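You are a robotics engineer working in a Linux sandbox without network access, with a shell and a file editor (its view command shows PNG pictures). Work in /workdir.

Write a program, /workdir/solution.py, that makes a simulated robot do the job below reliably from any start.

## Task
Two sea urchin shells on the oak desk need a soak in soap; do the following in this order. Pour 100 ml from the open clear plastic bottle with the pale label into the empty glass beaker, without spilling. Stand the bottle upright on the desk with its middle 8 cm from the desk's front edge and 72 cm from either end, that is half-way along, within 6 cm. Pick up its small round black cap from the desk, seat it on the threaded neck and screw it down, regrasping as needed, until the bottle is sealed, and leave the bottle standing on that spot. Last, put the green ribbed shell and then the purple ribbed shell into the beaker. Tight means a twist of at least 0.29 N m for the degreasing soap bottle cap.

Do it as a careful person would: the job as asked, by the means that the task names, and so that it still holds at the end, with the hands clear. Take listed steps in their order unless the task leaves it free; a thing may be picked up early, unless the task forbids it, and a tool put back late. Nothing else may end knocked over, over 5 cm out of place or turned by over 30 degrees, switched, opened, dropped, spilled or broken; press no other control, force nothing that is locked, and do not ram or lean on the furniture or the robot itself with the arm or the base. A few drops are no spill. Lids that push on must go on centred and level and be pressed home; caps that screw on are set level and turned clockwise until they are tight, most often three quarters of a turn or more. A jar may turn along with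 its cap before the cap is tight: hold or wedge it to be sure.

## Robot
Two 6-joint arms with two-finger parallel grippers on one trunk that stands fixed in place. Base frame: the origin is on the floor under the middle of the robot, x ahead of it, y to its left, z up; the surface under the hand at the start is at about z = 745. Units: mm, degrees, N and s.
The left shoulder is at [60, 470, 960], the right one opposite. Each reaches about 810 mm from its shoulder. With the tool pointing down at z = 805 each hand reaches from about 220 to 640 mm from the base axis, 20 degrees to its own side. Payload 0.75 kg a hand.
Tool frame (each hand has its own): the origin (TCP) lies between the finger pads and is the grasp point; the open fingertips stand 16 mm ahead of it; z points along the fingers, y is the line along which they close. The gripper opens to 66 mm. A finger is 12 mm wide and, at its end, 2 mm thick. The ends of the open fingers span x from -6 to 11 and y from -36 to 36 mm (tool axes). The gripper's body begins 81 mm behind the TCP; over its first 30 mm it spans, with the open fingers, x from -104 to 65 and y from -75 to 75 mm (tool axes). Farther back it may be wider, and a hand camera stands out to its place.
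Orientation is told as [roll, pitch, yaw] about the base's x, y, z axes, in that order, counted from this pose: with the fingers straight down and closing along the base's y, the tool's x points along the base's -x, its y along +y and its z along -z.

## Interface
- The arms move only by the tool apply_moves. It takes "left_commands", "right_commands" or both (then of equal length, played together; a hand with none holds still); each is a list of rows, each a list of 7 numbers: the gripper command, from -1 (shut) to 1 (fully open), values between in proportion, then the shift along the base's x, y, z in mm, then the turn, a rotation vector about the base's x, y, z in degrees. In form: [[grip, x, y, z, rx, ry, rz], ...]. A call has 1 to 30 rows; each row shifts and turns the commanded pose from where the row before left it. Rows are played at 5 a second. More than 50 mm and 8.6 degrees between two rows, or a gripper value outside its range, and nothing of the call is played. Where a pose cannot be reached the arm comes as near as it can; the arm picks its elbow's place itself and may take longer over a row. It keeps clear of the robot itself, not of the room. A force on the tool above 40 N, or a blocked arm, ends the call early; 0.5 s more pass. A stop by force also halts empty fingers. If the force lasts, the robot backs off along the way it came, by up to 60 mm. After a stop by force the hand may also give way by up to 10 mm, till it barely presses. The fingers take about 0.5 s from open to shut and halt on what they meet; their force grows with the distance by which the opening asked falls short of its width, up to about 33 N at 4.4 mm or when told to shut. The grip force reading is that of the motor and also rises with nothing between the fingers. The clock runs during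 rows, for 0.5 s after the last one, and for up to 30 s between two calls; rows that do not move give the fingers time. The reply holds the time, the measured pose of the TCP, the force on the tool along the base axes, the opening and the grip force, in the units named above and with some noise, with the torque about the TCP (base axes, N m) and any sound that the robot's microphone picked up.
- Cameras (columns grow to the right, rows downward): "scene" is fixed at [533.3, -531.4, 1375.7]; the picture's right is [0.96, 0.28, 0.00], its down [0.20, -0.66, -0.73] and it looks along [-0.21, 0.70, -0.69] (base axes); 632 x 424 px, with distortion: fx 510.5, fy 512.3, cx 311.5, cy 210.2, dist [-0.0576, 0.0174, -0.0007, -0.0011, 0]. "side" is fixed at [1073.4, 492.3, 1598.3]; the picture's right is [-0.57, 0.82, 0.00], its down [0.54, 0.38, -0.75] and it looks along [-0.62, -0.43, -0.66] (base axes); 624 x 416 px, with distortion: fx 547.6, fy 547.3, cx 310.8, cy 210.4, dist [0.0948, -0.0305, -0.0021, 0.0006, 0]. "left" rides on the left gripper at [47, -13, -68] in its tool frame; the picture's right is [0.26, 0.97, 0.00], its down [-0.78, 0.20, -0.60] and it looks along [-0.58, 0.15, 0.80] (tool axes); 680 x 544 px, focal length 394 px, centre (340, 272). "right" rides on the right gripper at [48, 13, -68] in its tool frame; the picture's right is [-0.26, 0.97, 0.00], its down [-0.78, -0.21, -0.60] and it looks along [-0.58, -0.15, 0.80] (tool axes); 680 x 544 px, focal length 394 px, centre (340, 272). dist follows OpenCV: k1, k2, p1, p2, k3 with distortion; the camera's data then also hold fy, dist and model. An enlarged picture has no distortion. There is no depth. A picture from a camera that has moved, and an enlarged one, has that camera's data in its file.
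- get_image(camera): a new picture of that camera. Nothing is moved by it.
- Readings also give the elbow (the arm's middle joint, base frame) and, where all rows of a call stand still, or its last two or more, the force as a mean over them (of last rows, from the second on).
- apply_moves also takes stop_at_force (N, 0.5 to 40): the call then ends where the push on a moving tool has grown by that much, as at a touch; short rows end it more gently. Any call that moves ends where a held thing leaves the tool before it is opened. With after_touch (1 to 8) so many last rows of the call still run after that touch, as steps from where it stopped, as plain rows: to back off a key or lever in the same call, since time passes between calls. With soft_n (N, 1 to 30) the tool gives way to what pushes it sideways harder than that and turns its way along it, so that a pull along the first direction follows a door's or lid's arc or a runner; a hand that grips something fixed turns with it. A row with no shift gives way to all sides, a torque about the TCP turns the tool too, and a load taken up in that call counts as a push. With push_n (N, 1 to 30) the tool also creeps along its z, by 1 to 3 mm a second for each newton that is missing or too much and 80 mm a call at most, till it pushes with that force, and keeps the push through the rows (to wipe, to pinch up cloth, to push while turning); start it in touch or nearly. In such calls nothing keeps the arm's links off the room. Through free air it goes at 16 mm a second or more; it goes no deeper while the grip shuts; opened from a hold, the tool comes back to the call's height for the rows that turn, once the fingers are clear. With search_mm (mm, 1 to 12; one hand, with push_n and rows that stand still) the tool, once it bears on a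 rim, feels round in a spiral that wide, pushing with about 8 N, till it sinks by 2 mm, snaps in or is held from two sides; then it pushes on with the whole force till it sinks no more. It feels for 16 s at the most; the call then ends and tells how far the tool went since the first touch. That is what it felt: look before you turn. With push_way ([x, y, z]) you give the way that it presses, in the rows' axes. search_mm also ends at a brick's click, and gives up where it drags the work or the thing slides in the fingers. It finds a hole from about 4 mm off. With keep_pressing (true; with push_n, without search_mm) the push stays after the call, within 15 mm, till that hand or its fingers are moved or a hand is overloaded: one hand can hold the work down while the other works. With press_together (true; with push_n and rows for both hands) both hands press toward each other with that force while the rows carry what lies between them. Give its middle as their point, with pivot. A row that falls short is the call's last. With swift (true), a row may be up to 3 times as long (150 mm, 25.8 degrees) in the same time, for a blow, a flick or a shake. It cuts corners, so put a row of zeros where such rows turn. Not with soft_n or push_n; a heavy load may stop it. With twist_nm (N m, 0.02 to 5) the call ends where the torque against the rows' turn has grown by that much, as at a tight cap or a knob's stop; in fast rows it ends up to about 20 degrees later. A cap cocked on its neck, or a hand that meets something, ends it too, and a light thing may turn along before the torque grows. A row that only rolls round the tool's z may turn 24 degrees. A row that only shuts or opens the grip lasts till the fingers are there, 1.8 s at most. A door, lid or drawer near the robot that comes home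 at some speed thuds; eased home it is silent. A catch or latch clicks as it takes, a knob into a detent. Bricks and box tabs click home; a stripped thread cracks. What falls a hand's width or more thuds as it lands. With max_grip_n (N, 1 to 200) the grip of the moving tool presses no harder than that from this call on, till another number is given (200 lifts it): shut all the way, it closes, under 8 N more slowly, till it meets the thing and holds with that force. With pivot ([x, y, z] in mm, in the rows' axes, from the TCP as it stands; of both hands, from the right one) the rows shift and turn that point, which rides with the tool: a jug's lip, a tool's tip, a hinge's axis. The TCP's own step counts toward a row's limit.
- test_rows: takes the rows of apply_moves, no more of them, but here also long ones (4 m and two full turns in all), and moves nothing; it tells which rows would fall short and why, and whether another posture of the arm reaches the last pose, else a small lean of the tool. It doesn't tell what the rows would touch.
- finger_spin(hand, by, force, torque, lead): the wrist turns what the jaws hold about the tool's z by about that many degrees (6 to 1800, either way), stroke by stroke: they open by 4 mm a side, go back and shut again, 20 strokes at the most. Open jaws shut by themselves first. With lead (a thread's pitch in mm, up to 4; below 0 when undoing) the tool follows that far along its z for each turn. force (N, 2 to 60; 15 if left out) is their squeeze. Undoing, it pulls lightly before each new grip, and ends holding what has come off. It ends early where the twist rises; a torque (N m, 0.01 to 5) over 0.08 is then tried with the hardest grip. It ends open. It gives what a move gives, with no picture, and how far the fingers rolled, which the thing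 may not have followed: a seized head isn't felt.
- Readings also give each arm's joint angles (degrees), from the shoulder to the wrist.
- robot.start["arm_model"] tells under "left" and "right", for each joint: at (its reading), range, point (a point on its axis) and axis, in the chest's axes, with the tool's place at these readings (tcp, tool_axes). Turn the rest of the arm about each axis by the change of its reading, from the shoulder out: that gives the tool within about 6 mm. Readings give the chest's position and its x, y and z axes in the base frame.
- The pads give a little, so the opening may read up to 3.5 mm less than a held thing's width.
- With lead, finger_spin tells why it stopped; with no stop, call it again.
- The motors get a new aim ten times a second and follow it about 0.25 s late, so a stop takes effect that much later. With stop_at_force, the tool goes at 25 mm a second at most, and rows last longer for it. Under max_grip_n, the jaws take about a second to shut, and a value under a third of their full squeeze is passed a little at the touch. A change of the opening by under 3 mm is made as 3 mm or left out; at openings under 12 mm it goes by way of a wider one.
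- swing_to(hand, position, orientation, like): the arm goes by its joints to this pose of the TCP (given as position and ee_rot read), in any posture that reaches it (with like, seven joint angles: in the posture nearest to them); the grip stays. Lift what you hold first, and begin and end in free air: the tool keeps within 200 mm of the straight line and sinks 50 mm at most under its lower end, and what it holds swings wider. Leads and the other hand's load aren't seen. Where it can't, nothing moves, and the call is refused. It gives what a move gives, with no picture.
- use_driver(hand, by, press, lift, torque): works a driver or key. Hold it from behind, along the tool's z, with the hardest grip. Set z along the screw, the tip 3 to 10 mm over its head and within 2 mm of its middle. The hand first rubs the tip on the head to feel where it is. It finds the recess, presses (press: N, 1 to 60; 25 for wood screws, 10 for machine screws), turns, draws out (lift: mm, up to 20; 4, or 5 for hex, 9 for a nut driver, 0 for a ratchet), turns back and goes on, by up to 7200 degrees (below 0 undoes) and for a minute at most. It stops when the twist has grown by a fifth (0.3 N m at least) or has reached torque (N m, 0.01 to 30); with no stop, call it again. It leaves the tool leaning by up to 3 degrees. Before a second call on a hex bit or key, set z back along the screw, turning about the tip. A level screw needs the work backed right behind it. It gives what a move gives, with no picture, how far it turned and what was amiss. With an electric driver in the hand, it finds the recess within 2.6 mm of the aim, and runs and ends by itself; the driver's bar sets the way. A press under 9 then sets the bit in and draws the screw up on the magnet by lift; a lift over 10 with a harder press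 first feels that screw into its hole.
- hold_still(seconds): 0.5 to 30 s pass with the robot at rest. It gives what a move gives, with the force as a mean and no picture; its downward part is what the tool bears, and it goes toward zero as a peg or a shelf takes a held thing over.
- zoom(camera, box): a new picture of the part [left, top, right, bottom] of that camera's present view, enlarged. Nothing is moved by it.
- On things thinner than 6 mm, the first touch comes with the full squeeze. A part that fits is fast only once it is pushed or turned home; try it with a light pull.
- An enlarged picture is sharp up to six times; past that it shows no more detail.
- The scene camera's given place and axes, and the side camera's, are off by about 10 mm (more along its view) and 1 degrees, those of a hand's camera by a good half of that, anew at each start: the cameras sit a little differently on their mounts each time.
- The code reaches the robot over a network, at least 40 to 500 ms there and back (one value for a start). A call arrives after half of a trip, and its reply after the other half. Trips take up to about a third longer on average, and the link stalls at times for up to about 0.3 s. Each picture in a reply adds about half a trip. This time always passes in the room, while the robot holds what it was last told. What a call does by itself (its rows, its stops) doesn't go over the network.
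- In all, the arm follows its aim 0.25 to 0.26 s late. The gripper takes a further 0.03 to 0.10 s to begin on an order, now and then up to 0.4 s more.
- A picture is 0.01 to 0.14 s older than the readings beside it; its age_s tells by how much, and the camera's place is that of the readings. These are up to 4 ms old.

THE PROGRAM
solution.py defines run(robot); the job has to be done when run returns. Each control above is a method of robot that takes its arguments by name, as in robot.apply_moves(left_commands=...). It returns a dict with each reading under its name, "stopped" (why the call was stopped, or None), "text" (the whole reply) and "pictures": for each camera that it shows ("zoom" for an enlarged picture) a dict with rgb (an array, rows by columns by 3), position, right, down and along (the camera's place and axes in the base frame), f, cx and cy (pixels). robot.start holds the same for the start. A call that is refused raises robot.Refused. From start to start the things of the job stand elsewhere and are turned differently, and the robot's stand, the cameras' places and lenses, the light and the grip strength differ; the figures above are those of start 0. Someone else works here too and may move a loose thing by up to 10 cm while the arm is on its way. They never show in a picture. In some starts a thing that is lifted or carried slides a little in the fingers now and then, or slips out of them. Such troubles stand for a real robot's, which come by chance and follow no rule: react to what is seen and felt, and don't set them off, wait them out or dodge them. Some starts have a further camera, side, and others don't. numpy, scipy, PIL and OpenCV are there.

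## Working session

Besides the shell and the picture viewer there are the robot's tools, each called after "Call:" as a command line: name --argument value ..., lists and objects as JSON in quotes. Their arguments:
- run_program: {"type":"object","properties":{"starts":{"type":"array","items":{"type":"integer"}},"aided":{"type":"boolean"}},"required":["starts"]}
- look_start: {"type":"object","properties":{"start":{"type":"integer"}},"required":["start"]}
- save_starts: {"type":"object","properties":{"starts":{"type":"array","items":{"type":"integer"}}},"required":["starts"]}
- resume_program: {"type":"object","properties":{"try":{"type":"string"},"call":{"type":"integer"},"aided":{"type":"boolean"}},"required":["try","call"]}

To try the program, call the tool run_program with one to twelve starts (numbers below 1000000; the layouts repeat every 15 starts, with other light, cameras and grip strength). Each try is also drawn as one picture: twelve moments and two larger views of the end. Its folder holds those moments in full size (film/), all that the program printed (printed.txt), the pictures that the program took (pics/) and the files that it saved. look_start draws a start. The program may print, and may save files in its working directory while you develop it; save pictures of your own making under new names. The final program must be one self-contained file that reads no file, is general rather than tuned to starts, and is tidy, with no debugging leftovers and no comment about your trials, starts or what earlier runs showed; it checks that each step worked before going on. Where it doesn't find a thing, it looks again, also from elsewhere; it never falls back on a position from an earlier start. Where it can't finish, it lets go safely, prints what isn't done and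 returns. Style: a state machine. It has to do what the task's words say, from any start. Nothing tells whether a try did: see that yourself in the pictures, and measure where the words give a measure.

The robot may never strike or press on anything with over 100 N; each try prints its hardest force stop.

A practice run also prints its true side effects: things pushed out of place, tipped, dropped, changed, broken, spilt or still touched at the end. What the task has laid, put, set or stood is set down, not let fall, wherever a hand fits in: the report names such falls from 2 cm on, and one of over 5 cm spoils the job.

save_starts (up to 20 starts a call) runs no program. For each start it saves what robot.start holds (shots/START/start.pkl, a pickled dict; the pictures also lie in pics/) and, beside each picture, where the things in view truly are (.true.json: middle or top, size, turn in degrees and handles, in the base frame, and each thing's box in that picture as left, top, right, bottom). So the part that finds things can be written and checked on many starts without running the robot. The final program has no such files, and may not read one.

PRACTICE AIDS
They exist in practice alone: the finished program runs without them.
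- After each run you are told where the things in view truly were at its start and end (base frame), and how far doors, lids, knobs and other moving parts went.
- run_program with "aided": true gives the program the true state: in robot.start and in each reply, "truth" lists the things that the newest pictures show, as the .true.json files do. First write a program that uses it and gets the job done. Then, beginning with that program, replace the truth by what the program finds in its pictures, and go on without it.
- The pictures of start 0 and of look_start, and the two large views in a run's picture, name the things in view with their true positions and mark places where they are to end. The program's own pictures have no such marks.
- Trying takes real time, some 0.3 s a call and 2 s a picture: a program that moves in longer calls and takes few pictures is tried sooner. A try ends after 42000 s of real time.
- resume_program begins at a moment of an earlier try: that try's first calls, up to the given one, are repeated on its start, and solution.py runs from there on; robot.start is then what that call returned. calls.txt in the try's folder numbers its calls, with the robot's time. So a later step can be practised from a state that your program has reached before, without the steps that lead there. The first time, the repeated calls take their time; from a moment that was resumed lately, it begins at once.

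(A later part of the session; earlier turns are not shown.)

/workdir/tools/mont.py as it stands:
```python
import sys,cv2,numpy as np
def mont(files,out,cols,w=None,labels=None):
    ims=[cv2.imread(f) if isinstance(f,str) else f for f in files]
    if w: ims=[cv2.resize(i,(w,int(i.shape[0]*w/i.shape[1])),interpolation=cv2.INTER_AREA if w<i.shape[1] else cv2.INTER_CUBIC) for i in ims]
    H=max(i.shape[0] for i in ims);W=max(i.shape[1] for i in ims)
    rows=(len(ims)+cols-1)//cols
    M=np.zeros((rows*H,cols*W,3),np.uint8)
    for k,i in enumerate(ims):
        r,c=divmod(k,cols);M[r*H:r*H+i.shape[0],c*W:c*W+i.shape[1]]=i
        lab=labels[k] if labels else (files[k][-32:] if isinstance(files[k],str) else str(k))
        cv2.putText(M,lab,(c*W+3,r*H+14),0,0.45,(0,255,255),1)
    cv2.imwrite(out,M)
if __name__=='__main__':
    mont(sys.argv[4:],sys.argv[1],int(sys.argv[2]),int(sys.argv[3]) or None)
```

View /workdir/view/a.png

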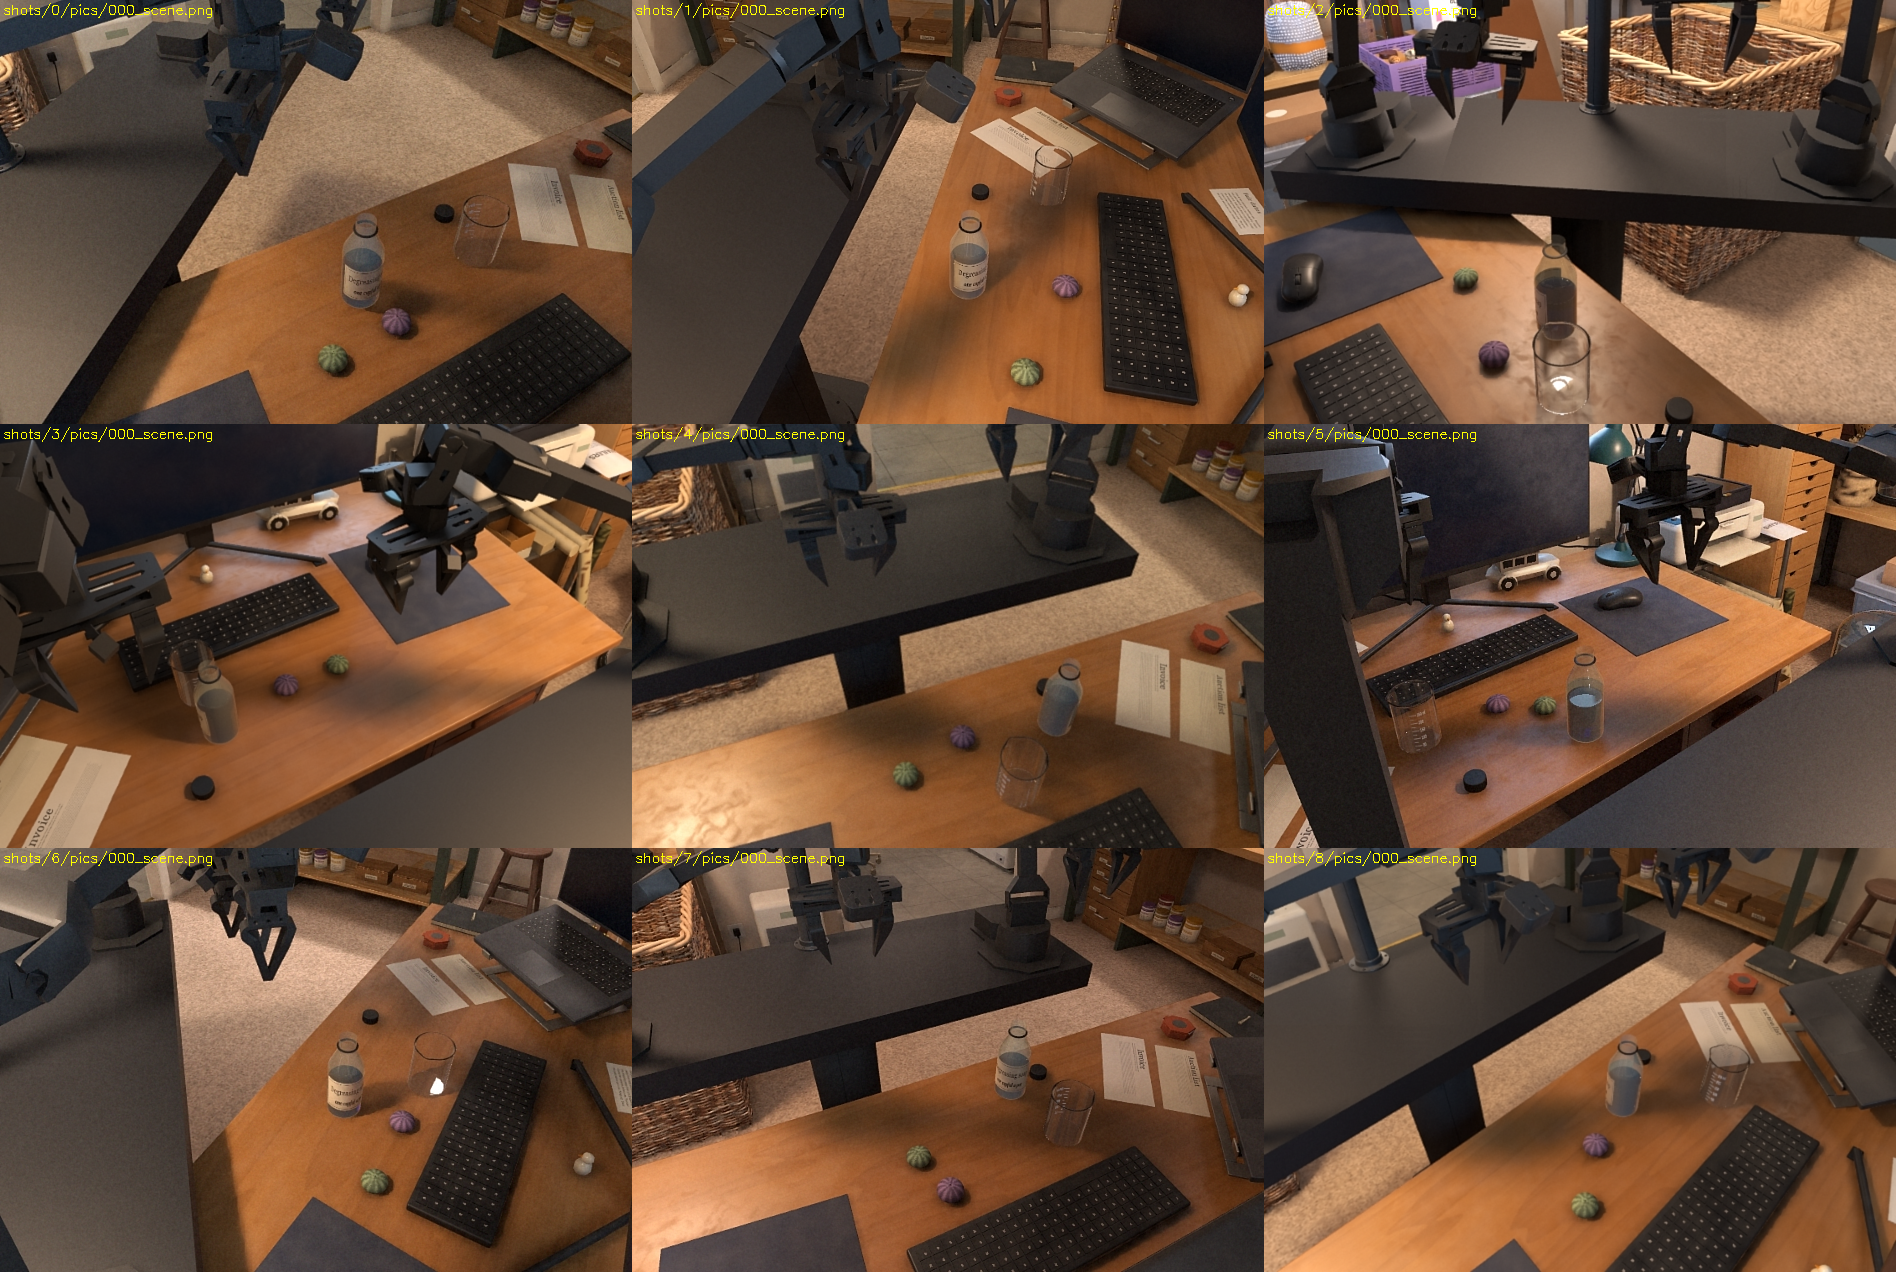

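View /workdir/view/b.png

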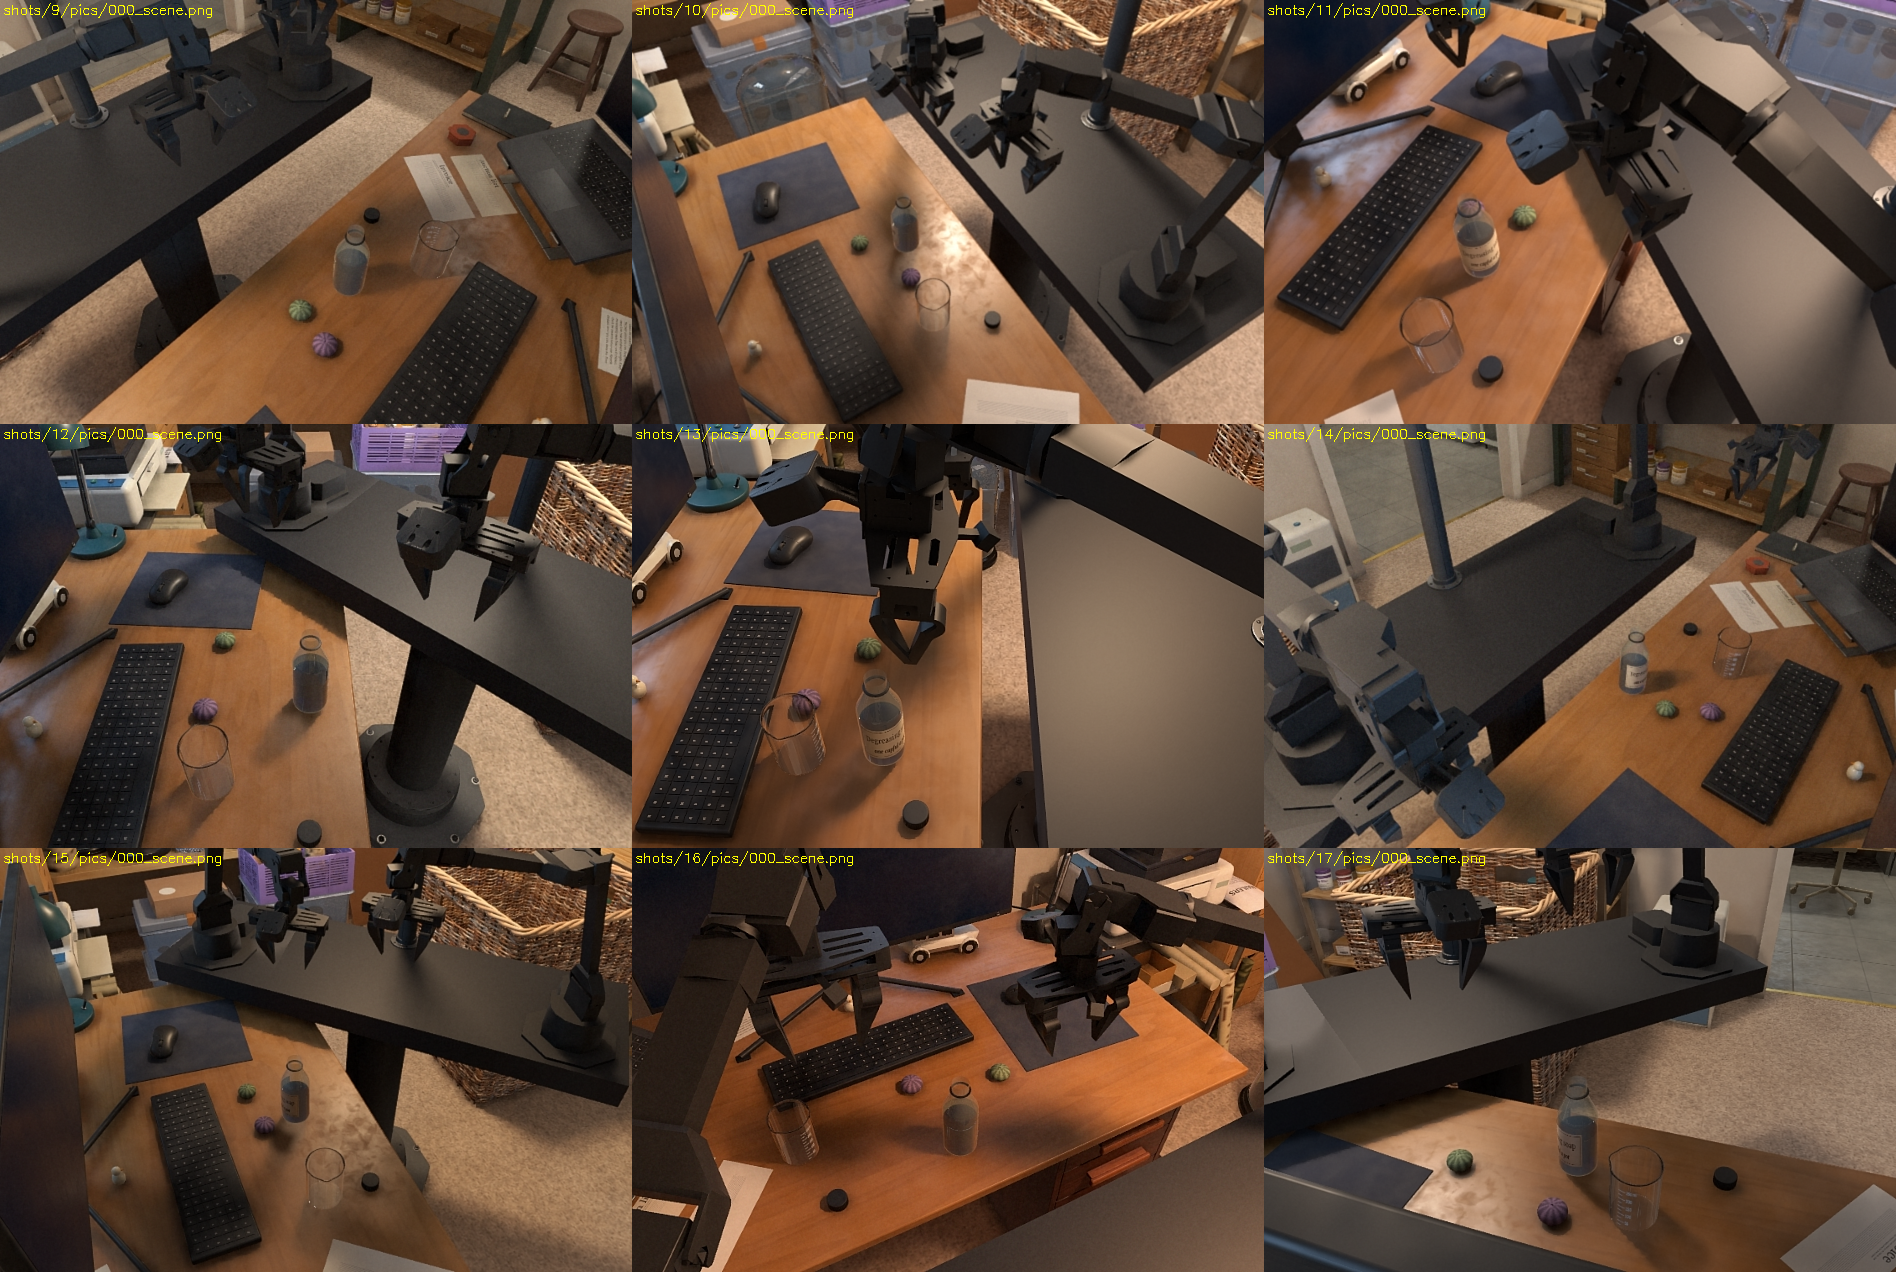

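```bash
cd /workdir; cat > solution.py <<'E'
import numpy as np, pickle, os, sys, time
LOG=[]
def run(robot):
    print(os.getcwd(), [a for a in dir(robot) if not a.startswith('_')])
    def call(name, **kw):
        try:
            r=getattr(robot,name)(**kw)
        except robot.Refused as e:
            print(name,kw,'REFUSED',e); return None
        LOG.append((name,kw,r))
        print('>>',name,{k:(v if len(str(v))<80 else '...') for k,v in kw.items()}, list(r.keys()) if len(LOG)<4 else '', list(r.get('pictures',{})))
        print('   ', {k:r.get(k) for k in ('t','left_position','left_ee_rot','left_force','left_width','stopped')})
        return r
    r=call('apply_moves',left_commands=[[1,0,0,0,0,0,0]]*2); print(r['text'])
    r=call('get_image',camera='left'); print(r['text'])
    r=call('zoom',camera='scene',box=[310,205,410,315]); print(r['text']); print({k:(v if k!='rgb' else v.shape) for k,v in r['pictures']['zoom'].items()})
    r=call('zoom',camera='scene',box=[420,185,525,275]); print({k:(v if k!='rgb' else v.shape) for k,v in r['pictures']['zoom'].items()})
    r=call('zoom',camera='side',box=[215,190,315,290])
    for i in range(2): call('apply_moves',left_commands=[[1,0,0,0,0,0,0]]*2)
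    for i in range(4): call('apply_moves',left_commands=[[1,1,0,0,0,0,0]])
    for i in range(4): call('apply_moves',left_commands=[[1,-1,0,0,0,0,0]])
    for i in range(4): call('apply_moves',left_commands=[[1,0,0,1,0,0,0]])
    for i in range(4): call('apply_moves',left_commands=[[1,0,0,0,0,0,0.5]])
    call('apply_moves',left_commands=[[1,25,0,0,0,0,0]]*2)
    r=call('hold_still',seconds=1.0); print(r['text'])
    call('apply_moves',left_commands=[[1,-25,0,0,0,0,0]]*2)
    call('hold_still',seconds=1.0)
    r=call('test_rows',left_commands=[[1,400,0,0,0,0,0]]); print(r['text'])
    r=call('apply_moves',left_commands=[[0,0,0,0,0,0,0]]*3,right_commands=[[0,0,0,0,0,0,0]]*3)
    call('get_image',camera='left')
    r=call('apply_moves',left_commands=[[-1,0,0,0,0,0,0]]*3,right_commands=[[-1,0,0,0,0,0,0]]*3); print(r['text'])
    call('get_image',camera='left');call('get_image',camera='right')
    r=call('swing_to',hand='left',position=[400,200,950],orientation=[0,-60,-30]); print(r and r['text'])
    call('get_image',camera='left');call('get_image',camera='side')
    pickle.dump(LOG,open('log.pkl','wb'))
E
```

```text
(no output)
```

Call:
run_program --starts '[0]' --aided true

```text
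start 0: the program ran to its end; ended at 28 s after 36 calls; force stops 0; side effects: none; picture: runs/002_start0/film.png
truly, at the start (base frame, mm): degreasing soap bottle middle [459.0, -39.0, 824.0], turned 43.0 degrees; lab beaker middle [625.0, 99.0, 792.0], turned -152.0 degrees; desk top top [672.0, -92.0, 745.0], turned -135.0 degrees; sea urchin shell middle [450.0, -164.0, 757.0], turned 66.0 degrees; sea urchin shell middle [523.0, -81.0, 757.0], turned 39.0 degrees; degreasing soap bottle cap middle [566.0, 170.0, 753.0], turned -135.0 degrees; mouse mat middle [339.0, -410.0, 746.0], turned -139.0 degrees; computer mouse middle [389.0, -431.0, 767.0], turned -65.0 degrees; keyboard middle [658.0, -156.0, 753.0], turned -134.0 degrees
truly, at the end (base frame, mm): degreasing soap bottle middle [459.0, -39.0, 824.0], turned 43.0 degrees; lab beaker middle [625.0, 99.0, 792.0], turned -152.0 degrees; desk top top [672.0, -92.0, 745.0], turned -135.0 degrees; sea urchin shell middle [450.0, -164.0, 757.0], turned 66.0 degrees; sea urchin shell middle [523.0, -81.0, 757.0], turned 39.0 degrees; degreasing soap bottle cap middle [566.0, 170.0, 753.0], turned -135.0 degrees; folded invoice middle [735.0, 262.0, 745.0], its own corners [[675.0, 363.0, 745.0], [701.0, 149.0, 745.0], [796.0, 161.0, 745.0], [769.0, 374.0, 745.0]], 100% lying open; mouse mat middle [339.0, -410.0, 746.0], turned -139.0 degrees; computer mouse middle [389.0, -431.0, 767.0], turned -65.0 degrees; keyboard middle [658.0, -156.0, 753.0], turned -134.0 degrees
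ot': [1.2, 1.2, 2.1], 'left_force': [15.2, -11.8, 7.1], 'left_width': 0.0, 'stopped': None}
t: 24.8
left_position: [367.0, 204.4, 1041.4]
left_ee_rot: [1.2, 1.2, 2.1]
left_force: [15.2, -11.8, 7.1]
left_mean force: [14.58, -12.11, 6.36]
left_moment: [0.36, 0.29, -0.01]
left_width: 0.0
left_gripper_force: 25.8
left_joint angles: [40.9, 10.3, 0.0, 80.4, 0.0, 91.1, 42.9]
left_elbow: [144.8, 397.1, 1245.1]
right_position: [337.1, -107.9, 1045.8]
right_ee_rot: [-0.5, 0.4, 0.0]
right_force: [-5.8, -7.2, -4.7]
right_mean force: [-5.4, -7.88, -5.5]
right_moment: [0.33, -0.09, 0.02]
right_width: 0.0
right_gripper_force: 25.5
right_joint angles: [52.6, 20.1, 0.0, 65.2, 0.1, 95.3, 52.5]
right_elbow: [156.9, -344.3, 1221.0]
left joints allow a turn about the tool's z of: [210.0, -130.0]
right joints allow a turn about the tool's z of: [120.0, -220.0]
chest position: [-0.0, -0.1, 960.0]
chest axes: [[1.0, 0.0, 0.0], [0.0, 1.0, 0.0], [0.0, 0.0, 1.0]]
>> get_image {'camera': 'left'}  ['left']
    {'t': None, 'left_position': None, 'left_ee_rot': None, 'left_force': None, 'left_width': None, 'stopped': None}
>> get_image {'camera': 'right'}  ['right']
    {'t': None, 'left_position': None, 'left_ee_rot': None, 'left_force': None, 'left_width': None, 'stopped': None}
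>> swing_to {'hand': 'left', 'position': [400, 200, 950], 'orientation': [0, -60, -30]}  []
    {'t': 27.9, 'left_position': [399.4, 199.3, 936.6], 'left_ee_rot': [0.1, -58.0, -30.5], 'left_force': [9.6, -9.8, -2.6], 'left_width': 0.0, 'stopped': None}
t: 27.9
left_position: [399.4, 199.3, 936.6]
left_ee_rot: [0.1, -58.0, -30.5]
left_force: [9.6, -9.8, -2.6]
left_moment: [0.07, 0.42, -0.15]
left_width: 0.0
left_gripper_force: 25.4
left_joint angles: [43.8, 0.2, 0.0, 136.2, 40.3, -17.7, -31.9]
left_elbow: [104.0, 427.9, 1259.9]
right_position: [337.1, -107.9, 1045.8]
right_ee_rot: [-0.5, 0.4, 0.0]
right_force: [-6.1, -7.9, -5.2]
right_moment: [0.33, -0.13, 0.02]
right_width: 0.0
right_gripper_force: 26.1
right_joint angles: [52.6, 20.1, 0.0, 65.2, 0.1, 95.3, 52.5]
right_elbow: [156.9, -344.3, 1221.0]
chest position: [-0.0, -0.1, 960.0]
chest axes: [[1.0, 0.0, 0.0], [0.0, 1.0, 0.0], [0.0, 0.0, 1.0]]
>> get_image {'camera': 'left'}  ['left']
    {'t': None, 'left_position': None, 'left_ee_rot': None, 'left_force': None, 'left_width': None, 'stopped': None}
>> get_image {'camera': 'side'}  ['side']
    {'t': None, 'left_position': None, 'left_ee_rot': None, 'left_force': None, 'left_width': None, 'stopped': None}
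```

```bash
cd /workdir; ls runs/002_start0 runs/002_start0/pics | head -60; grep -v "^right_\|^chest" runs/002_start0/printed.txt | cut -c1-330 | head -120
```

```text
runs/002_start0:
calls.txt
film
film.png
log.pkl
pics
printed.txt
solution.py

runs/002_start0/pics:
000_left.json
000_left.png
000_right.json
000_right.png
000_scene.json
000_scene.png
000_side.json
000_side.png
002_left.json
002_left.png
003_zoom.json
003_zoom.png
004_zoom.json
004_zoom.png
005_zoom.json
005_zoom.png
034_left.json
034_left.png
036_left.json
036_left.png
037_right.json
037_right.png
040_left.json
040_left.png
041_side.json
041_side.png
/workdir/runs/002_start0 ['Refused', 'start']
>> apply_moves {'left_commands': [[1, 0, 0, 0, 0, 0, 0], [1, 0, 0, 0, 0, 0, 0]]} ['stopped', 'text', 't', 'left_position', 'left_ee_rot', 'left_force', 'left_mean force', 'left_moment', 'left_width', 'left_gripper_force', 'left_joint angles', 'left_elbow', 'right_position', 'right_ee_rot', 'right_force', 'right_mean force', 'rig
    {'t': 1.0, 'left_position': [364.8, 205.4, 1045.2], 'left_ee_rot': [0.5, 0.5, 0.0], 'left_force': [-1.8, 1.0, -3.1], 'left_width': 65.9, 'stopped': None}
t: 1.0
left_position: [364.8, 205.4, 1045.2]
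left_ee_rot: [0.5, 0.5, 0.0]
left_force: [-1.8, 1.0, -3.1]
left_mean force: [-2.09, 1.4, -2.11]
left_moment: [-0.07, -0.23, 0.01]
left_width: 65.9
left_gripper_force: 0.1
left_joint angles: [41.0, 9.1, 0.0, 81.3, 0.0, 90.4, 40.9]
left_elbow: [140.1, 399.9, 1246.8]
left joints allow a turn about the tool's z of: [210.0, -130.0]
>> get_image {'camera': 'left'} ['stopped', 'text', 'taken', 'truth', 'pictures'] ['left']
    {'t': None, 'left_position': None, 'left_ee_rot': None, 'left_force': None, 'left_width': None, 'stopped': None}
taken
>> zoom {'camera': 'scene', 'box': [310, 205, 410, 315]} ['stopped', 'text', '3.82 times; it has an f, cx and cy of its own', 'truth', 'pictures'] ['zoom']
    {'t': None, 'left_position': None, 'left_ee_rot': None, 'left_force': None, 'left_width': None, 'stopped': None}
3.82 times; it has an f, cx and cy of its own
{'position': array([ 533.3, -531.4, 1375.7]), 'right': array([0.9587, 0.2844, 0.    ]), 'down': array([ 0.195 , -0.6574, -0.7279]), 'along': array([-0.207 ,  0.6979, -0.6857]), 'f': 1951.7, 'cx': 129.5, 'cy': 19.8, 'age_s': 0.061, 'rgb': (421, 632, 3)}
>> zoom {'camera': 'scene', 'box': [420, 185, 525, 275]}  ['zoom']
    {'t': None, 'left_position': None, 'left_ee_rot': None, 'left_force': None, 'left_width': None, 'stopped': None}
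{'position': array([ 533.3, -531.4, 1375.7]), 'right': array([0.9587, 0.2844, 0.    ]), 'down': array([ 0.195 , -0.6574, -0.7279]), 'along': array([-0.207 ,  0.6979, -0.6857]), 'f': 2370.9, 'cx': -438.8, 'cy': 117.4, 'age_s': 0.069, 'rgb': (421, 632, 3)}
>> zoom {'camera': 'side', 'box': [215, 190, 315, 290]}  ['zoom']
    {'t': None, 'left_position': None, 'left_ee_rot': None, 'left_force': None, 'left_width': None, 'stopped': None}
>> apply_moves {'left_commands': [[1, 0, 0, 0, 0, 0, 0], [1, 0, 0, 0, 0, 0, 0]]}  []
    {'t': 2.6, 'left_position': [364.8, 205.4, 1045.2], 'left_ee_rot': [0.5, 0.5, 0.0], 'left_force': [-2.1, 2.2, -1.8], 'left_width': 65.9, 'stopped': None}
>> apply_moves {'left_commands': [[1, 0, 0, 0, 0, 0, 0], [1, 0, 0, 0, 0, 0, 0]]}  []
    {'t': 3.6, 'left_position': [364.8, 205.4, 1045.2], 'left_ee_rot': [0.5, 0.5, 0.0], 'left_force': [-2.4, 1.7, -2.2], 'left_width': 65.9, 'stopped': None}
>> apply_moves {'left_commands': [[1, 1, 0, 0, 0, 0, 0]]}  []
    {'t': 4.4, 'left_position': [364.8, 205.4, 1045.2], 'left_ee_rot': [0.5, 0.5, 0.0], 'left_force': [-10.0, 7.6, -7.8], 'left_width': 65.9, 'stopped': None}
>> apply_moves {'left_commands': [[1, 1, 0, 0, 0, 0, 0]]}  []
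    {'t': 5.2, 'left_position': [365.5, 205.7, 1046.0], 'left_ee_rot': [0.4, 0.4, 0.1], 'left_force': [-11.6, 8.5, -8.4], 'left_width': 65.9, 'stopped': None}
>> apply_moves {'left_commands': [[1, 1, 0, 0, 0, 0, 0]]}  []
    {'t': 6.0, 'left_position': [366.5, 206.1, 1046.2], 'left_ee_rot': [0.4, 0.4, 0.0], 'left_force': [-12.0, 9.9, -8.5], 'left_width': 65.9, 'stopped': None}
>> apply_moves {'left_commands': [[1, 1, 0, 0, 0, 0, 0]]}  []
    {'t': 6.8, 'left_position': [367.4, 205.8, 1047.5], 'left_ee_rot': [0.3, 0.3, 0.0], 'left_force': [-13.5, 10.0, -8.6], 'left_width': 65.9, 'stopped': None}
>> apply_moves {'left_commands': [[1, -1, 0, 0, 0, 0, 0]]}  []
    {'t': 7.6, 'left_position': [367.4, 205.8, 1047.5], 'left_ee_rot': [0.3, 0.3, 0.0], 'left_force': [-11.1, 9.4, -7.6], 'left_width': 65.9, 'stopped': None}
>> apply_moves {'left_commands': [[1, -1, 0, 0, 0, 0, 0]]}  []
    {'t': 8.4, 'left_position': [367.4, 205.8, 1047.5], 'left_ee_rot': [0.3, 0.3, 0.0], 'left_force': [-4.0, 3.5, -1.5], 'left_width': 65.9, 'stopped': None}
>> apply_moves {'left_commands': [[1, -1, 0, 0, 0, 0, 0]]}  []
    {'t': 9.2, 'left_position': [367.4, 205.8, 1047.5], 'left_ee_rot': [0.3, 0.3, 0.0], 'left_force': [-0.4, -0.1, 0.8], 'left_width': 65.9, 'stopped': None}
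>> apply_moves {'left_commands': [[1, -1, 0, 0, 0, 0, 0]]}  []
    {'t': 10.0, 'left_position': [367.3, 205.7, 1047.5], 'left_ee_rot': [0.3, 0.3, 0.0], 'left_force': [4.2, -1.9, 2.1], 'left_width': 65.9, 'stopped': None}
>> apply_moves {'left_commands': [[1, 0, 0, 1, 0, 0, 0]]}  []
    {'t': 10.8, 'left_position': [367.1, 205.6, 1047.5], 'left_ee_rot': [0.3, 0.3, 0.0], 'left_force': [-0.4, 1.6, -1.7], 'left_width': 65.9, 'stopped': None}
>> apply_moves {'left_commands': [[1, 0, 0, 1, 0, 0, 0]]}  []
    {'t': 11.6, 'left_position': [366.5, 206.0, 1047.6], 'left_ee_rot': [0.4, 0.4, 0.0], 'left_force': [-2.8, 2.7, -3.0], 'left_width': 65.9, 'stopped': None}
>> apply_moves {'left_commands': [[1, 0, 0, 1, 0, 0, 0]]}  []
    {'t': 12.4, 'left_position': [366.0, 206.2, 1047.6], 'left_ee_rot': [0.5, 0.5, -0.1], 'left_force': [-2.3, 2.3, -3.9], 'left_width': 65.9, 'stopped': None}
>> apply_moves {'left_commands': [[1, 0, 0, 1, 0, 0, 0]]}  []
    {'t': 13.2, 'left_position': [365.7, 206.3, 1047.7], 'left_ee_rot': [0.5, 0.5, -0.1], 'left_force': [-2.5, 1.7, -3.6], 'left_width': 65.9, 'stopped': None}
>> apply_moves {'left_commands': [[1, 0, 0, 0, 0, 0, 0.5]]}  []
    {'t': 14.0, 'left_position': [365.2, 205.8, 1047.7], 'left_ee_rot': [0.6, 0.6, 0.4], 'left_force': [-3.5, 5.0, -4.8], 'left_width': 65.9, 'stopped': None}
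>> apply_moves {'left_commands': [[1, 0, 0, 0, 0, 0, 0.5]]}  []
    {'t': 14.8, 'left_position': [365.5, 205.7, 1047.3], 'left_ee_rot': [0.6, 0.6, 0.8], 'left_force': [-1.4, 2.8, -3.8], 'left_width': 65.9, 'stopped': None}
>> apply_moves {'left_commands': [[1, 0, 0, 0, 0, 0, 0.5]]}  []
    {'t': 15.6, 'left_position': [365.3, 205.9, 1047.3], 'left_ee_rot': [0.6, 0.6, 1.2], 'left_force': [-7.1, 7.1, -7.3], 'left_width': 65.9, 'stopped': None}
>> apply_moves {'left_commands': [[1, 0, 0, 0, 0, 0, 0.5]]}  []
    {'t': 16.4, 'left_position': [365.0, 206.1, 1047.3], 'left_ee_rot': [0.7, 0.7, 1.6], 'left_force': [-6.8, 6.9, -7.1], 'left_width': 65.9, 'stopped': None}
>> apply_moves {'left_commands': [[1, 25, 0, 0, 0, 0, 0], [1, 25, 0, 0, 0, 0, 0]]}  []
    {'t': 17.5, 'left_position': [413.2, 206.5, 1049.7], 'left_ee_rot': [0.4, 0.4, 2.2], 'left_force': [-15.0, 11.0, -9.0], 'left_width': 65.9, 'stopped': None}
>> hold_still {'seconds': 1.0}  []
    {'t': 19.1, 'left_position': [413.9, 206.5, 1049.9], 'left_ee_rot': [0.4, 0.4, 2.2], 'left_force': [-15.4, 10.6, -9.9], 'left_width': 65.9, 'stopped': None}
t: 19.1
left_position: [413.9, 206.5, 1049.9]
left_ee_rot: [0.4, 0.4, 2.2]
left_force: [-15.4, 10.6, -9.9]
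left_mean force: [-15.78, 11.0, -9.61]
left_moment: [-0.2, -0.37, 0.02]
left_width: 65.9
left_gripper_force: 0.0
left_joint angles: [36.7, 16.9, 0.0, 69.4, 0.0, 94.4, 38.8]
left_elbow: [175.0, 383.9, 1230.1]
>> apply_moves {'left_commands': [[1, -25, 0, 0, 0, 0, 0], [1, -25, 0, 0, 0, 0, 0]]}  []
    {'t': 20.1, 'left_position': [368.5, 204.6, 1041.5], 'left_ee_rot': [1.3, 1.4, 2.1], 'left_force': [14.4, -12.0, 5.2], 'left_width': 65.9, 'stopped': None}
>> hold_still {'seconds': 1.0}  []
    {'t': 21.7, 'left_position': [367.5, 204.9, 1041.4], 'left_ee_rot': [1.4, 1.4, 2.1], 'left_force': [15.3, -11.5, 6.6], 'left_width': 65.9, 'stopped': None}
>> test_rows {'left_commands': [[1, 400, 0, 0, 0, 0, 0]]}  []
    {'t': None, 'left_position': None, 'left_ee_rot': None, 'left_force': None, 'left_width': None, 'stopped': None}
left hand would fall short: row 1 (row 1: the arm is stretched; short by 246.0 mm and 0.0 degrees; no clear posture reaches the last pose from here)
>> apply_moves {'left_commands': [[0, 0, 0, 0, 0, 0, 0], [0, 0, 0, 0, 0, 0, 0], [0, 0, 0, 0, 0, 0, 0]], 'right_commands': [[0, 0, 0, 0, 0, 0, 0], [0, 0, 0, 0, 0, 0, 0], [0, 0, 0, 0, 0, 0, 0]]}  []
    {'t': 23.2, 'left_position': [367.2, 204.5, 1041.4], 'left_ee_rot': [1.2, 1.2, 2.1], 'left_force': [15.5, -11.6, 6.4], 'left_width': 33.1, 'stopped': None}
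>> get_image {'camera': 'left'}  ['left']
    {'t': None, 'left_position': None, 'left_ee_rot': None, 'left_force': None, 'left_width': None, 'stopped': None}
>> apply_moves {'left_commands': [[-1, 0, 0, 0, 0, 0, 0], [-1, 0, 0, 0, 0, 0, 0], [-1, 0, 0, 0, 0, 0, 0]], 'right_commands': [[-1, 0, 0, 0, 0, 0, 0], [-1, 0, 0, 0, 0, 0, 0], [-1, 0, 0, 0, 0, 0, 0]]}  []
    {'t': 24.8, 'left_position': [367.0, 204.4, 1041.4], 'left_ee_rot': [1.2, 1.2, 2.1], 'left_force': [15.2, -11.8, 7.1], 'left_width': 0.0, 'stopped': None}
t: 24.8
left_position: [367.0, 204.4, 1041.4]
left_ee_rot: [1.2, 1.2, 2.1]
left_force: [15.2, -11.8, 7.1]
left_mean force: [14.58, -12.11, 6.36]
left_moment: [0.36, 0.29, -0.01]
left_width: 0.0
left_gripper_force: 25.8
left_joint angles: [40.9, 10.3, 0.0, 80.4, 0.0, 91.1, 42.9]
left_elbow: [144.8, 397.1, 1245.1]
left joints allow a turn about the tool's z of: [210.0, -130.0]
right joints allow a turn about the tool's z of: [120.0, -220.0]
>> get_image {'camera': 'left'}  ['left']
    {'t': None, 'left_position': None, 'left_ee_rot': None, 'left_force': None, 'left_width': None, 'stopped': None}
>> get_image {'camera': 'right'}  ['right']
    {'t': None, 'left_position': None, 'left_ee_rot': None, 'left_force': None, 'left_width': None, 'stopped': None}
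>> swing_to {'hand': 'left', 'position': [400, 200, 950], 'orientation': [0, -60, -30]}  []
    {'t': 27.9, 'left_position': [399.4, 199.3, 936.6], 'left_ee_rot': [0.1, -58.0, -30.5], 'left_force': [9.6, -9.8, -2.6], 'left_width': 0.0, 'stopped': None}
t: 27.9
left_position: [399.4, 199.3, 936.6]
left_ee_rot: [0.1, -58.0, -30.5]
left_force: [9.6, -9.8, -2.6]
left_moment: [0.07, 0.42, -0.15]
left_width: 0.0
left_gripper_force: 25.4
left_joint angles: [43.8, 0.2, 0.0, 136.2, 40.3, -17.7, -31.9]
left_elbow: [104.0, 427.9, 1259.9]
>> get_image {'camera': 'left'}  ['left']
    {'t': None, 'left_position': None, 'left_ee_rot': None, 'left_force': None, 'left_width': None, 'stopped': None}
>> get_image {'camera': 'side'}  ['side']
    {'t': None, 'left_position': None, 'left_ee_rot': None, 'left_force': None, 'left_width': None, 'stopped': None}
```

```bash
cd /workdir; P=runs/002_start0/pics; python3 tools/mont.py view/a.png 3 0 $P/003_zoom.png $P/004_zoom.png $P/005_zoom.png $P/002_left.png $P/034_left.png $P/036_left.png $P/037_right.png $P/040_left.png $P/041_side.png; cat runs/002_start0/calls.txt | head -8
```

```text
1 1.0 s apply_moves
2 1.1 s get_image
3 1.2 s zoom
4 1.4 s zoom
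5 1.5 s zoom
6 2.6 s apply_moves
7 3.6 s apply_moves
8 4.4 s apply_moves
```

View /workdir/view/a.png

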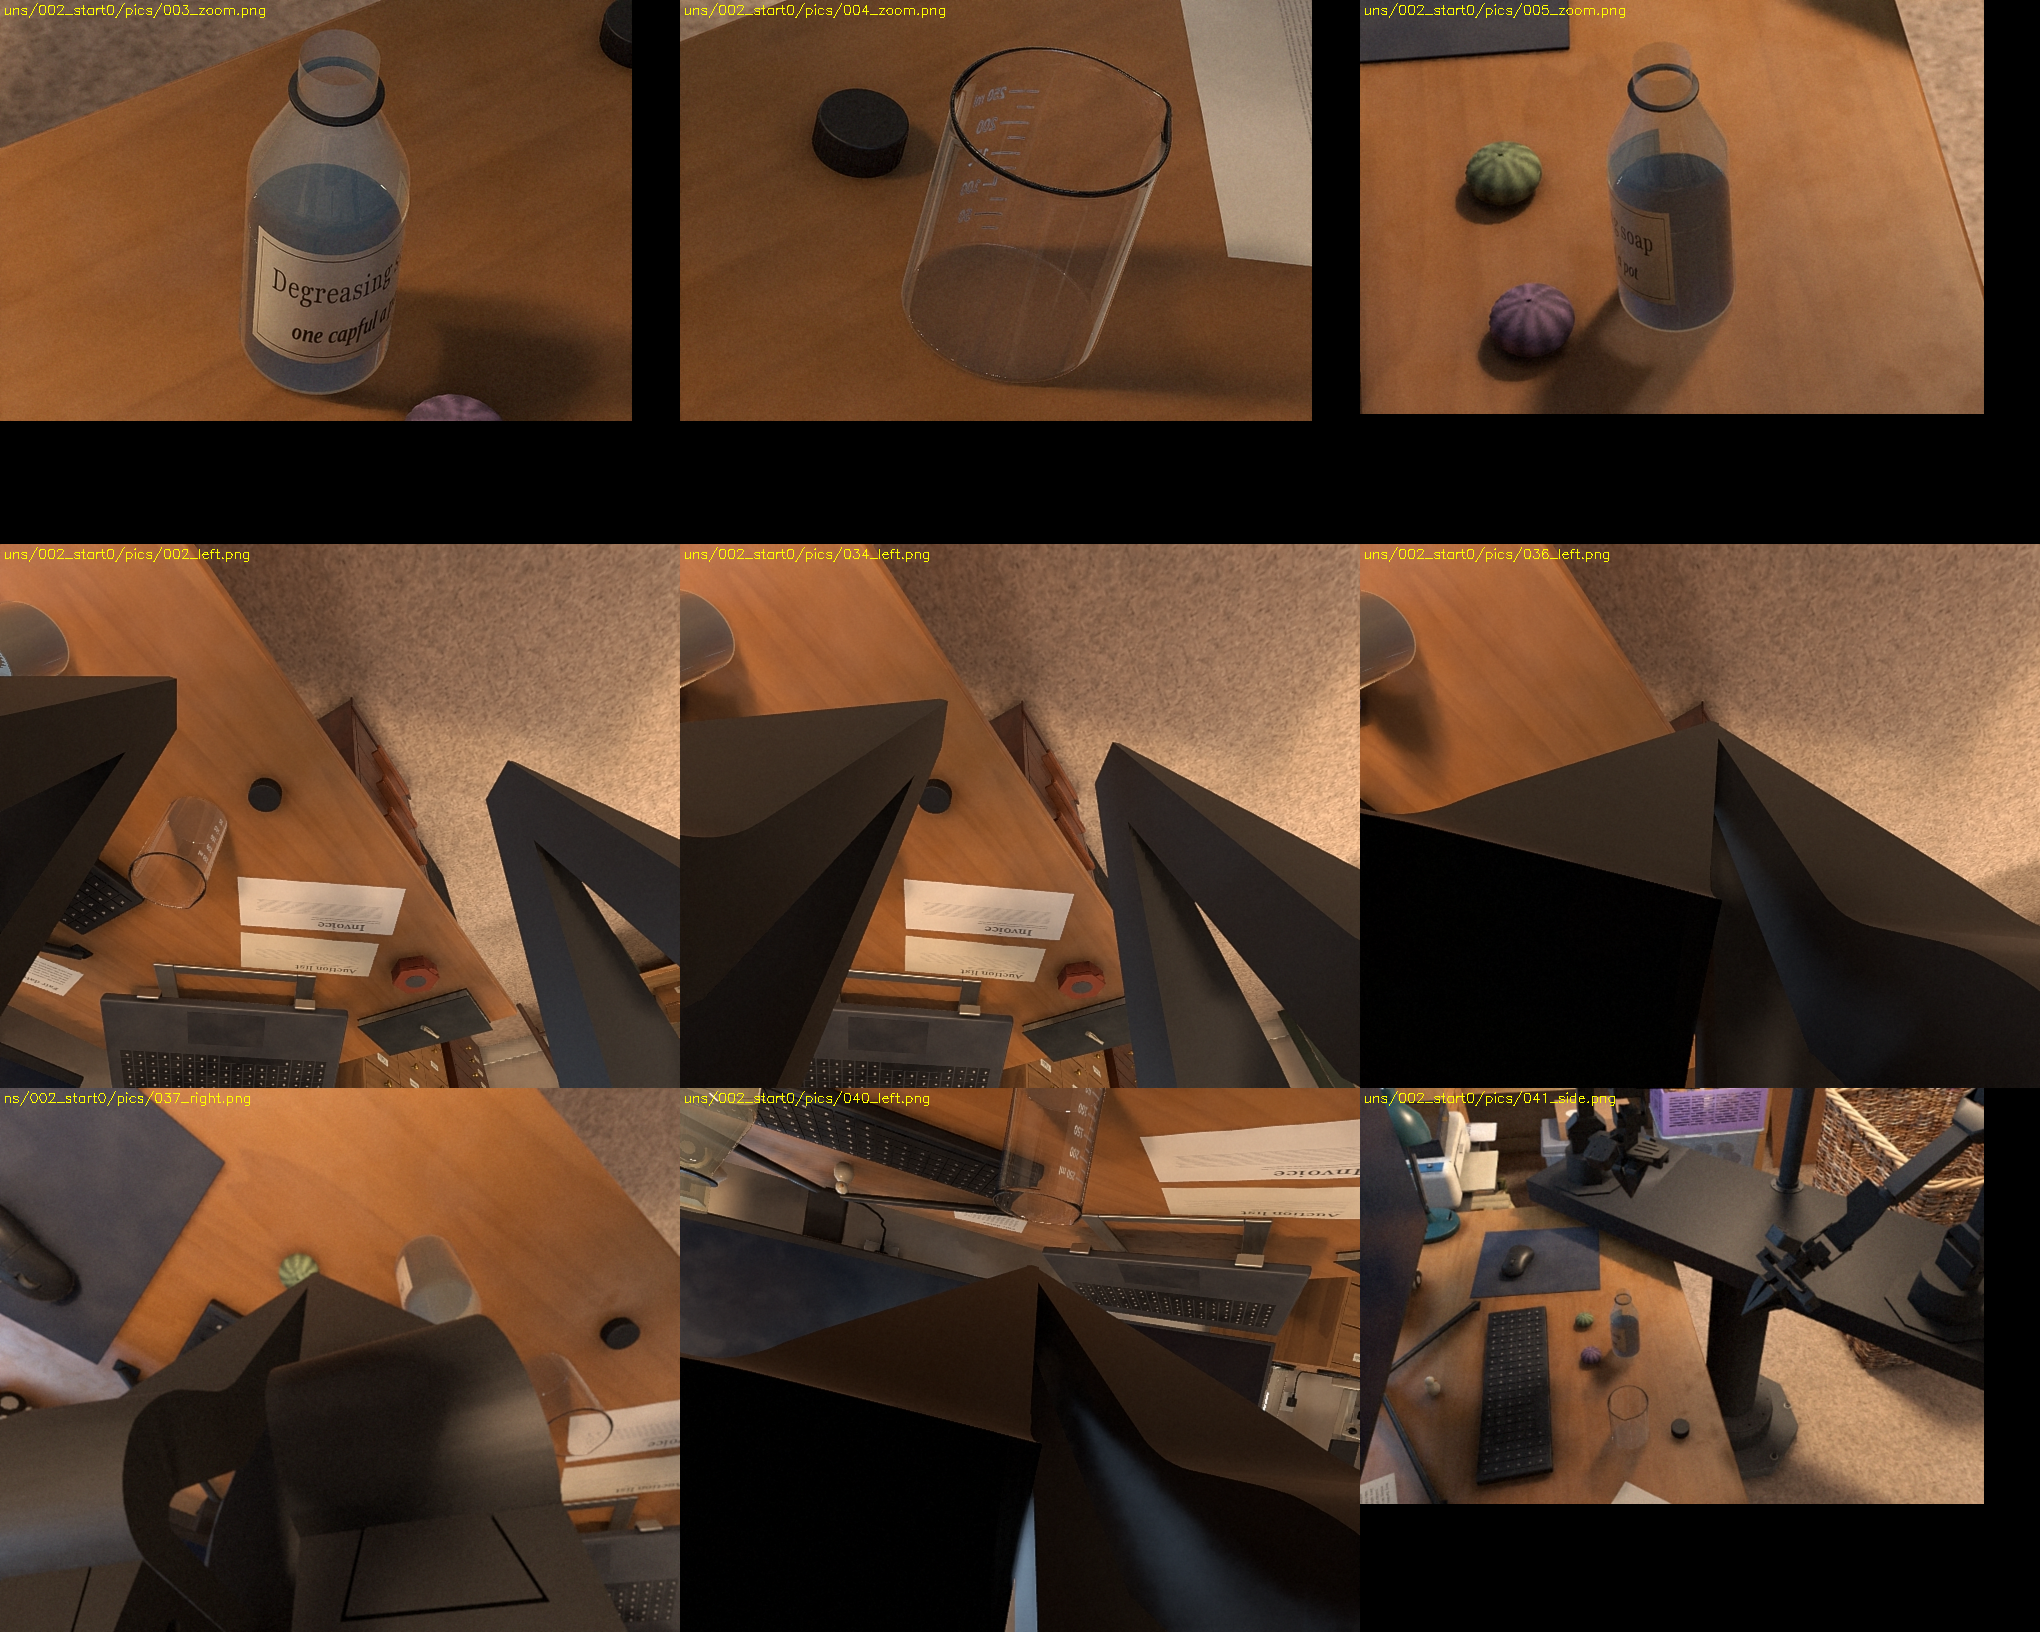

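```bash
cd /workdir; mkdir -p dev; cat > dev/kin.py <<'E'
import numpy as np
from scipy.spatial.transform import Rotation as Rot
DOWN=np.diag([-1.,1,-1])
def rv(v): return Rot.from_rotvec(np.radians(v)).as_matrix()
def logr(R): return np.degrees(Rot.from_matrix(R).as_rotvec())
def rpy2R(a): return Rot.from_euler('xyz',a,degrees=True).as_matrix()@DOWN
def R2rpy(R): return Rot.from_matrix(R@DOWN).as_euler('xyz',degrees=True)
def Rx(a): return rv([a,0,0])
def Ry(a): return rv([0,a,0])
def Rz(a): return rv([0,0,a])
def toolR(az,pitch,roll=0):
    "tool z heading az, pitched down by pitch; roll about tool z"
    return Rz(az)@Ry(pitch-90)@DOWN@Rz(roll)
class Arm:
    def __init__(s,model,chest):
        s.idx=[0,1,3,4,5,6]
        s.q0=np.array(model['at'])[s.idx]; s.pt=(np.array(model['point'])+chest)[s.idx]; s.ax=np.array(model['axis'])[s.idx]
        s.ax/=np.linalg.norm(s.ax,axis=1)[:,None]
        s.lim=np.array(model['range'])[s.idx]
        s.p0=np.array(model['tcp'])+chest; s.R0=Rot.from_matrix(np.array(model['tool_axes']).T).as_matrix()
    def frames(s,q):
        R=np.eye(3);t=np.zeros(3);P=[];A=[]
        for i in range(6):
            P.append(R@s.pt[i]+t);A.append(R@s.ax[i])
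            Ri=rv(s.ax[i]*(q[i]-s.q0[i])); t=R@(s.pt[i]-Ri@s.pt[i])+t; R=R@Ri
        return R@s.p0+t,R@s.R0,np.array(P),np.array(A)
    def fk(s,q): return s.frames(q)[:2]
    def ik(s,p,R,q):
        q=np.array(q,float)
        for it in range(100):
            pp,RR,P,A=s.frames(q)
            e=np.r_[p-pp,np.radians(logr(R@RR.T))*200]
            if np.linalg.norm(e)<0.01: return q
            J=np.r_[np.cross(A,pp-P).T,A.T*200]
            d=np.degrees(J.T@np.linalg.solve(J@J.T+25*np.eye(6),e)); m=np.abs(d).max()
            q+=d*min(1,15/m)
        return None
E
cat > solution.py <<'E'
import sys; sys.path.insert(0,'/workdir/dev')
import numpy as np, pickle
from kin import *
def run(robot):
    LOG=[]; st=robot.start
    arms={h:Arm(st['arm_model'][h],np.array([0,0,960.])) for h in ('left','right')}
    def q6(r,h): return np.array(r[h+'_joint angles'])[[0,1,3,4,5,6]]
    def swing(h,p,R,q):
        like=[q[0],q[1],0,q[2],q[3],q[4],q[5]]
        try: return robot.swing_to(hand=h,position=list(map(float,p)),orientation=list(map(float,R2rpy(R))),like=list(map(float,like)))
        except robot.Refused as e: print('refused',e); return None
    rng=np.random.default_rng(1)
    def park(h):
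        sg=1 if h=='left' else -1
        p=np.array([350,sg*520,1100.]);R=toolR(0,90); swing(h,p,R,arms[h].ik(p,R,arms[h].q0))
    park('right');park('left')
    for cam in ('scene','side'):
        if cam in st['pictures']:
            LOG.append((cam,None,robot.get_image(camera=cam)))
    for h in ('left','right'):
        sg=1 if h=='left' else -1; A=arms[h]; n=0
        while n<26:
            d=rng.uniform(330,700); az=-sg*rng.uniform(15,65)
            p=np.array([60+d*np.cos(np.radians(az)),sg*470+d*np.sin(np.radians(az)),rng.uniform(975,1040)])
            if p[0]>500 or p[0]<300: continue
            pitch=rng.choice([90,90,90,105,70,50,35]); yaw=rng.uniform(-60,20)+0*az
            R=toolR(yaw,pitch,rng.choice([0,0,0,-60,60]) if pitch<60 else 0)
            q=A.ik(p,R,A.q0)
            if q is None or np.any(q<A.lim[:,0]+8) or np.any(q>A.lim[:,1]-8): continue
            r=swing(h,p,R,q)
            if r is None: continue
            r=robot.hold_still(seconds=0.6)
            r['cmd']=(p,R,q)
            print(h,n,p.round(),r[h+'_position'],q.round(1),q6(r,h)-q.round(1))
            LOG.append((h,r,robot.get_image(camera=h))); n+=1
        park(h)
    pickle.dump((st,LOG),open('log.pkl','wb'))
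E
```

```text
(no output)
```

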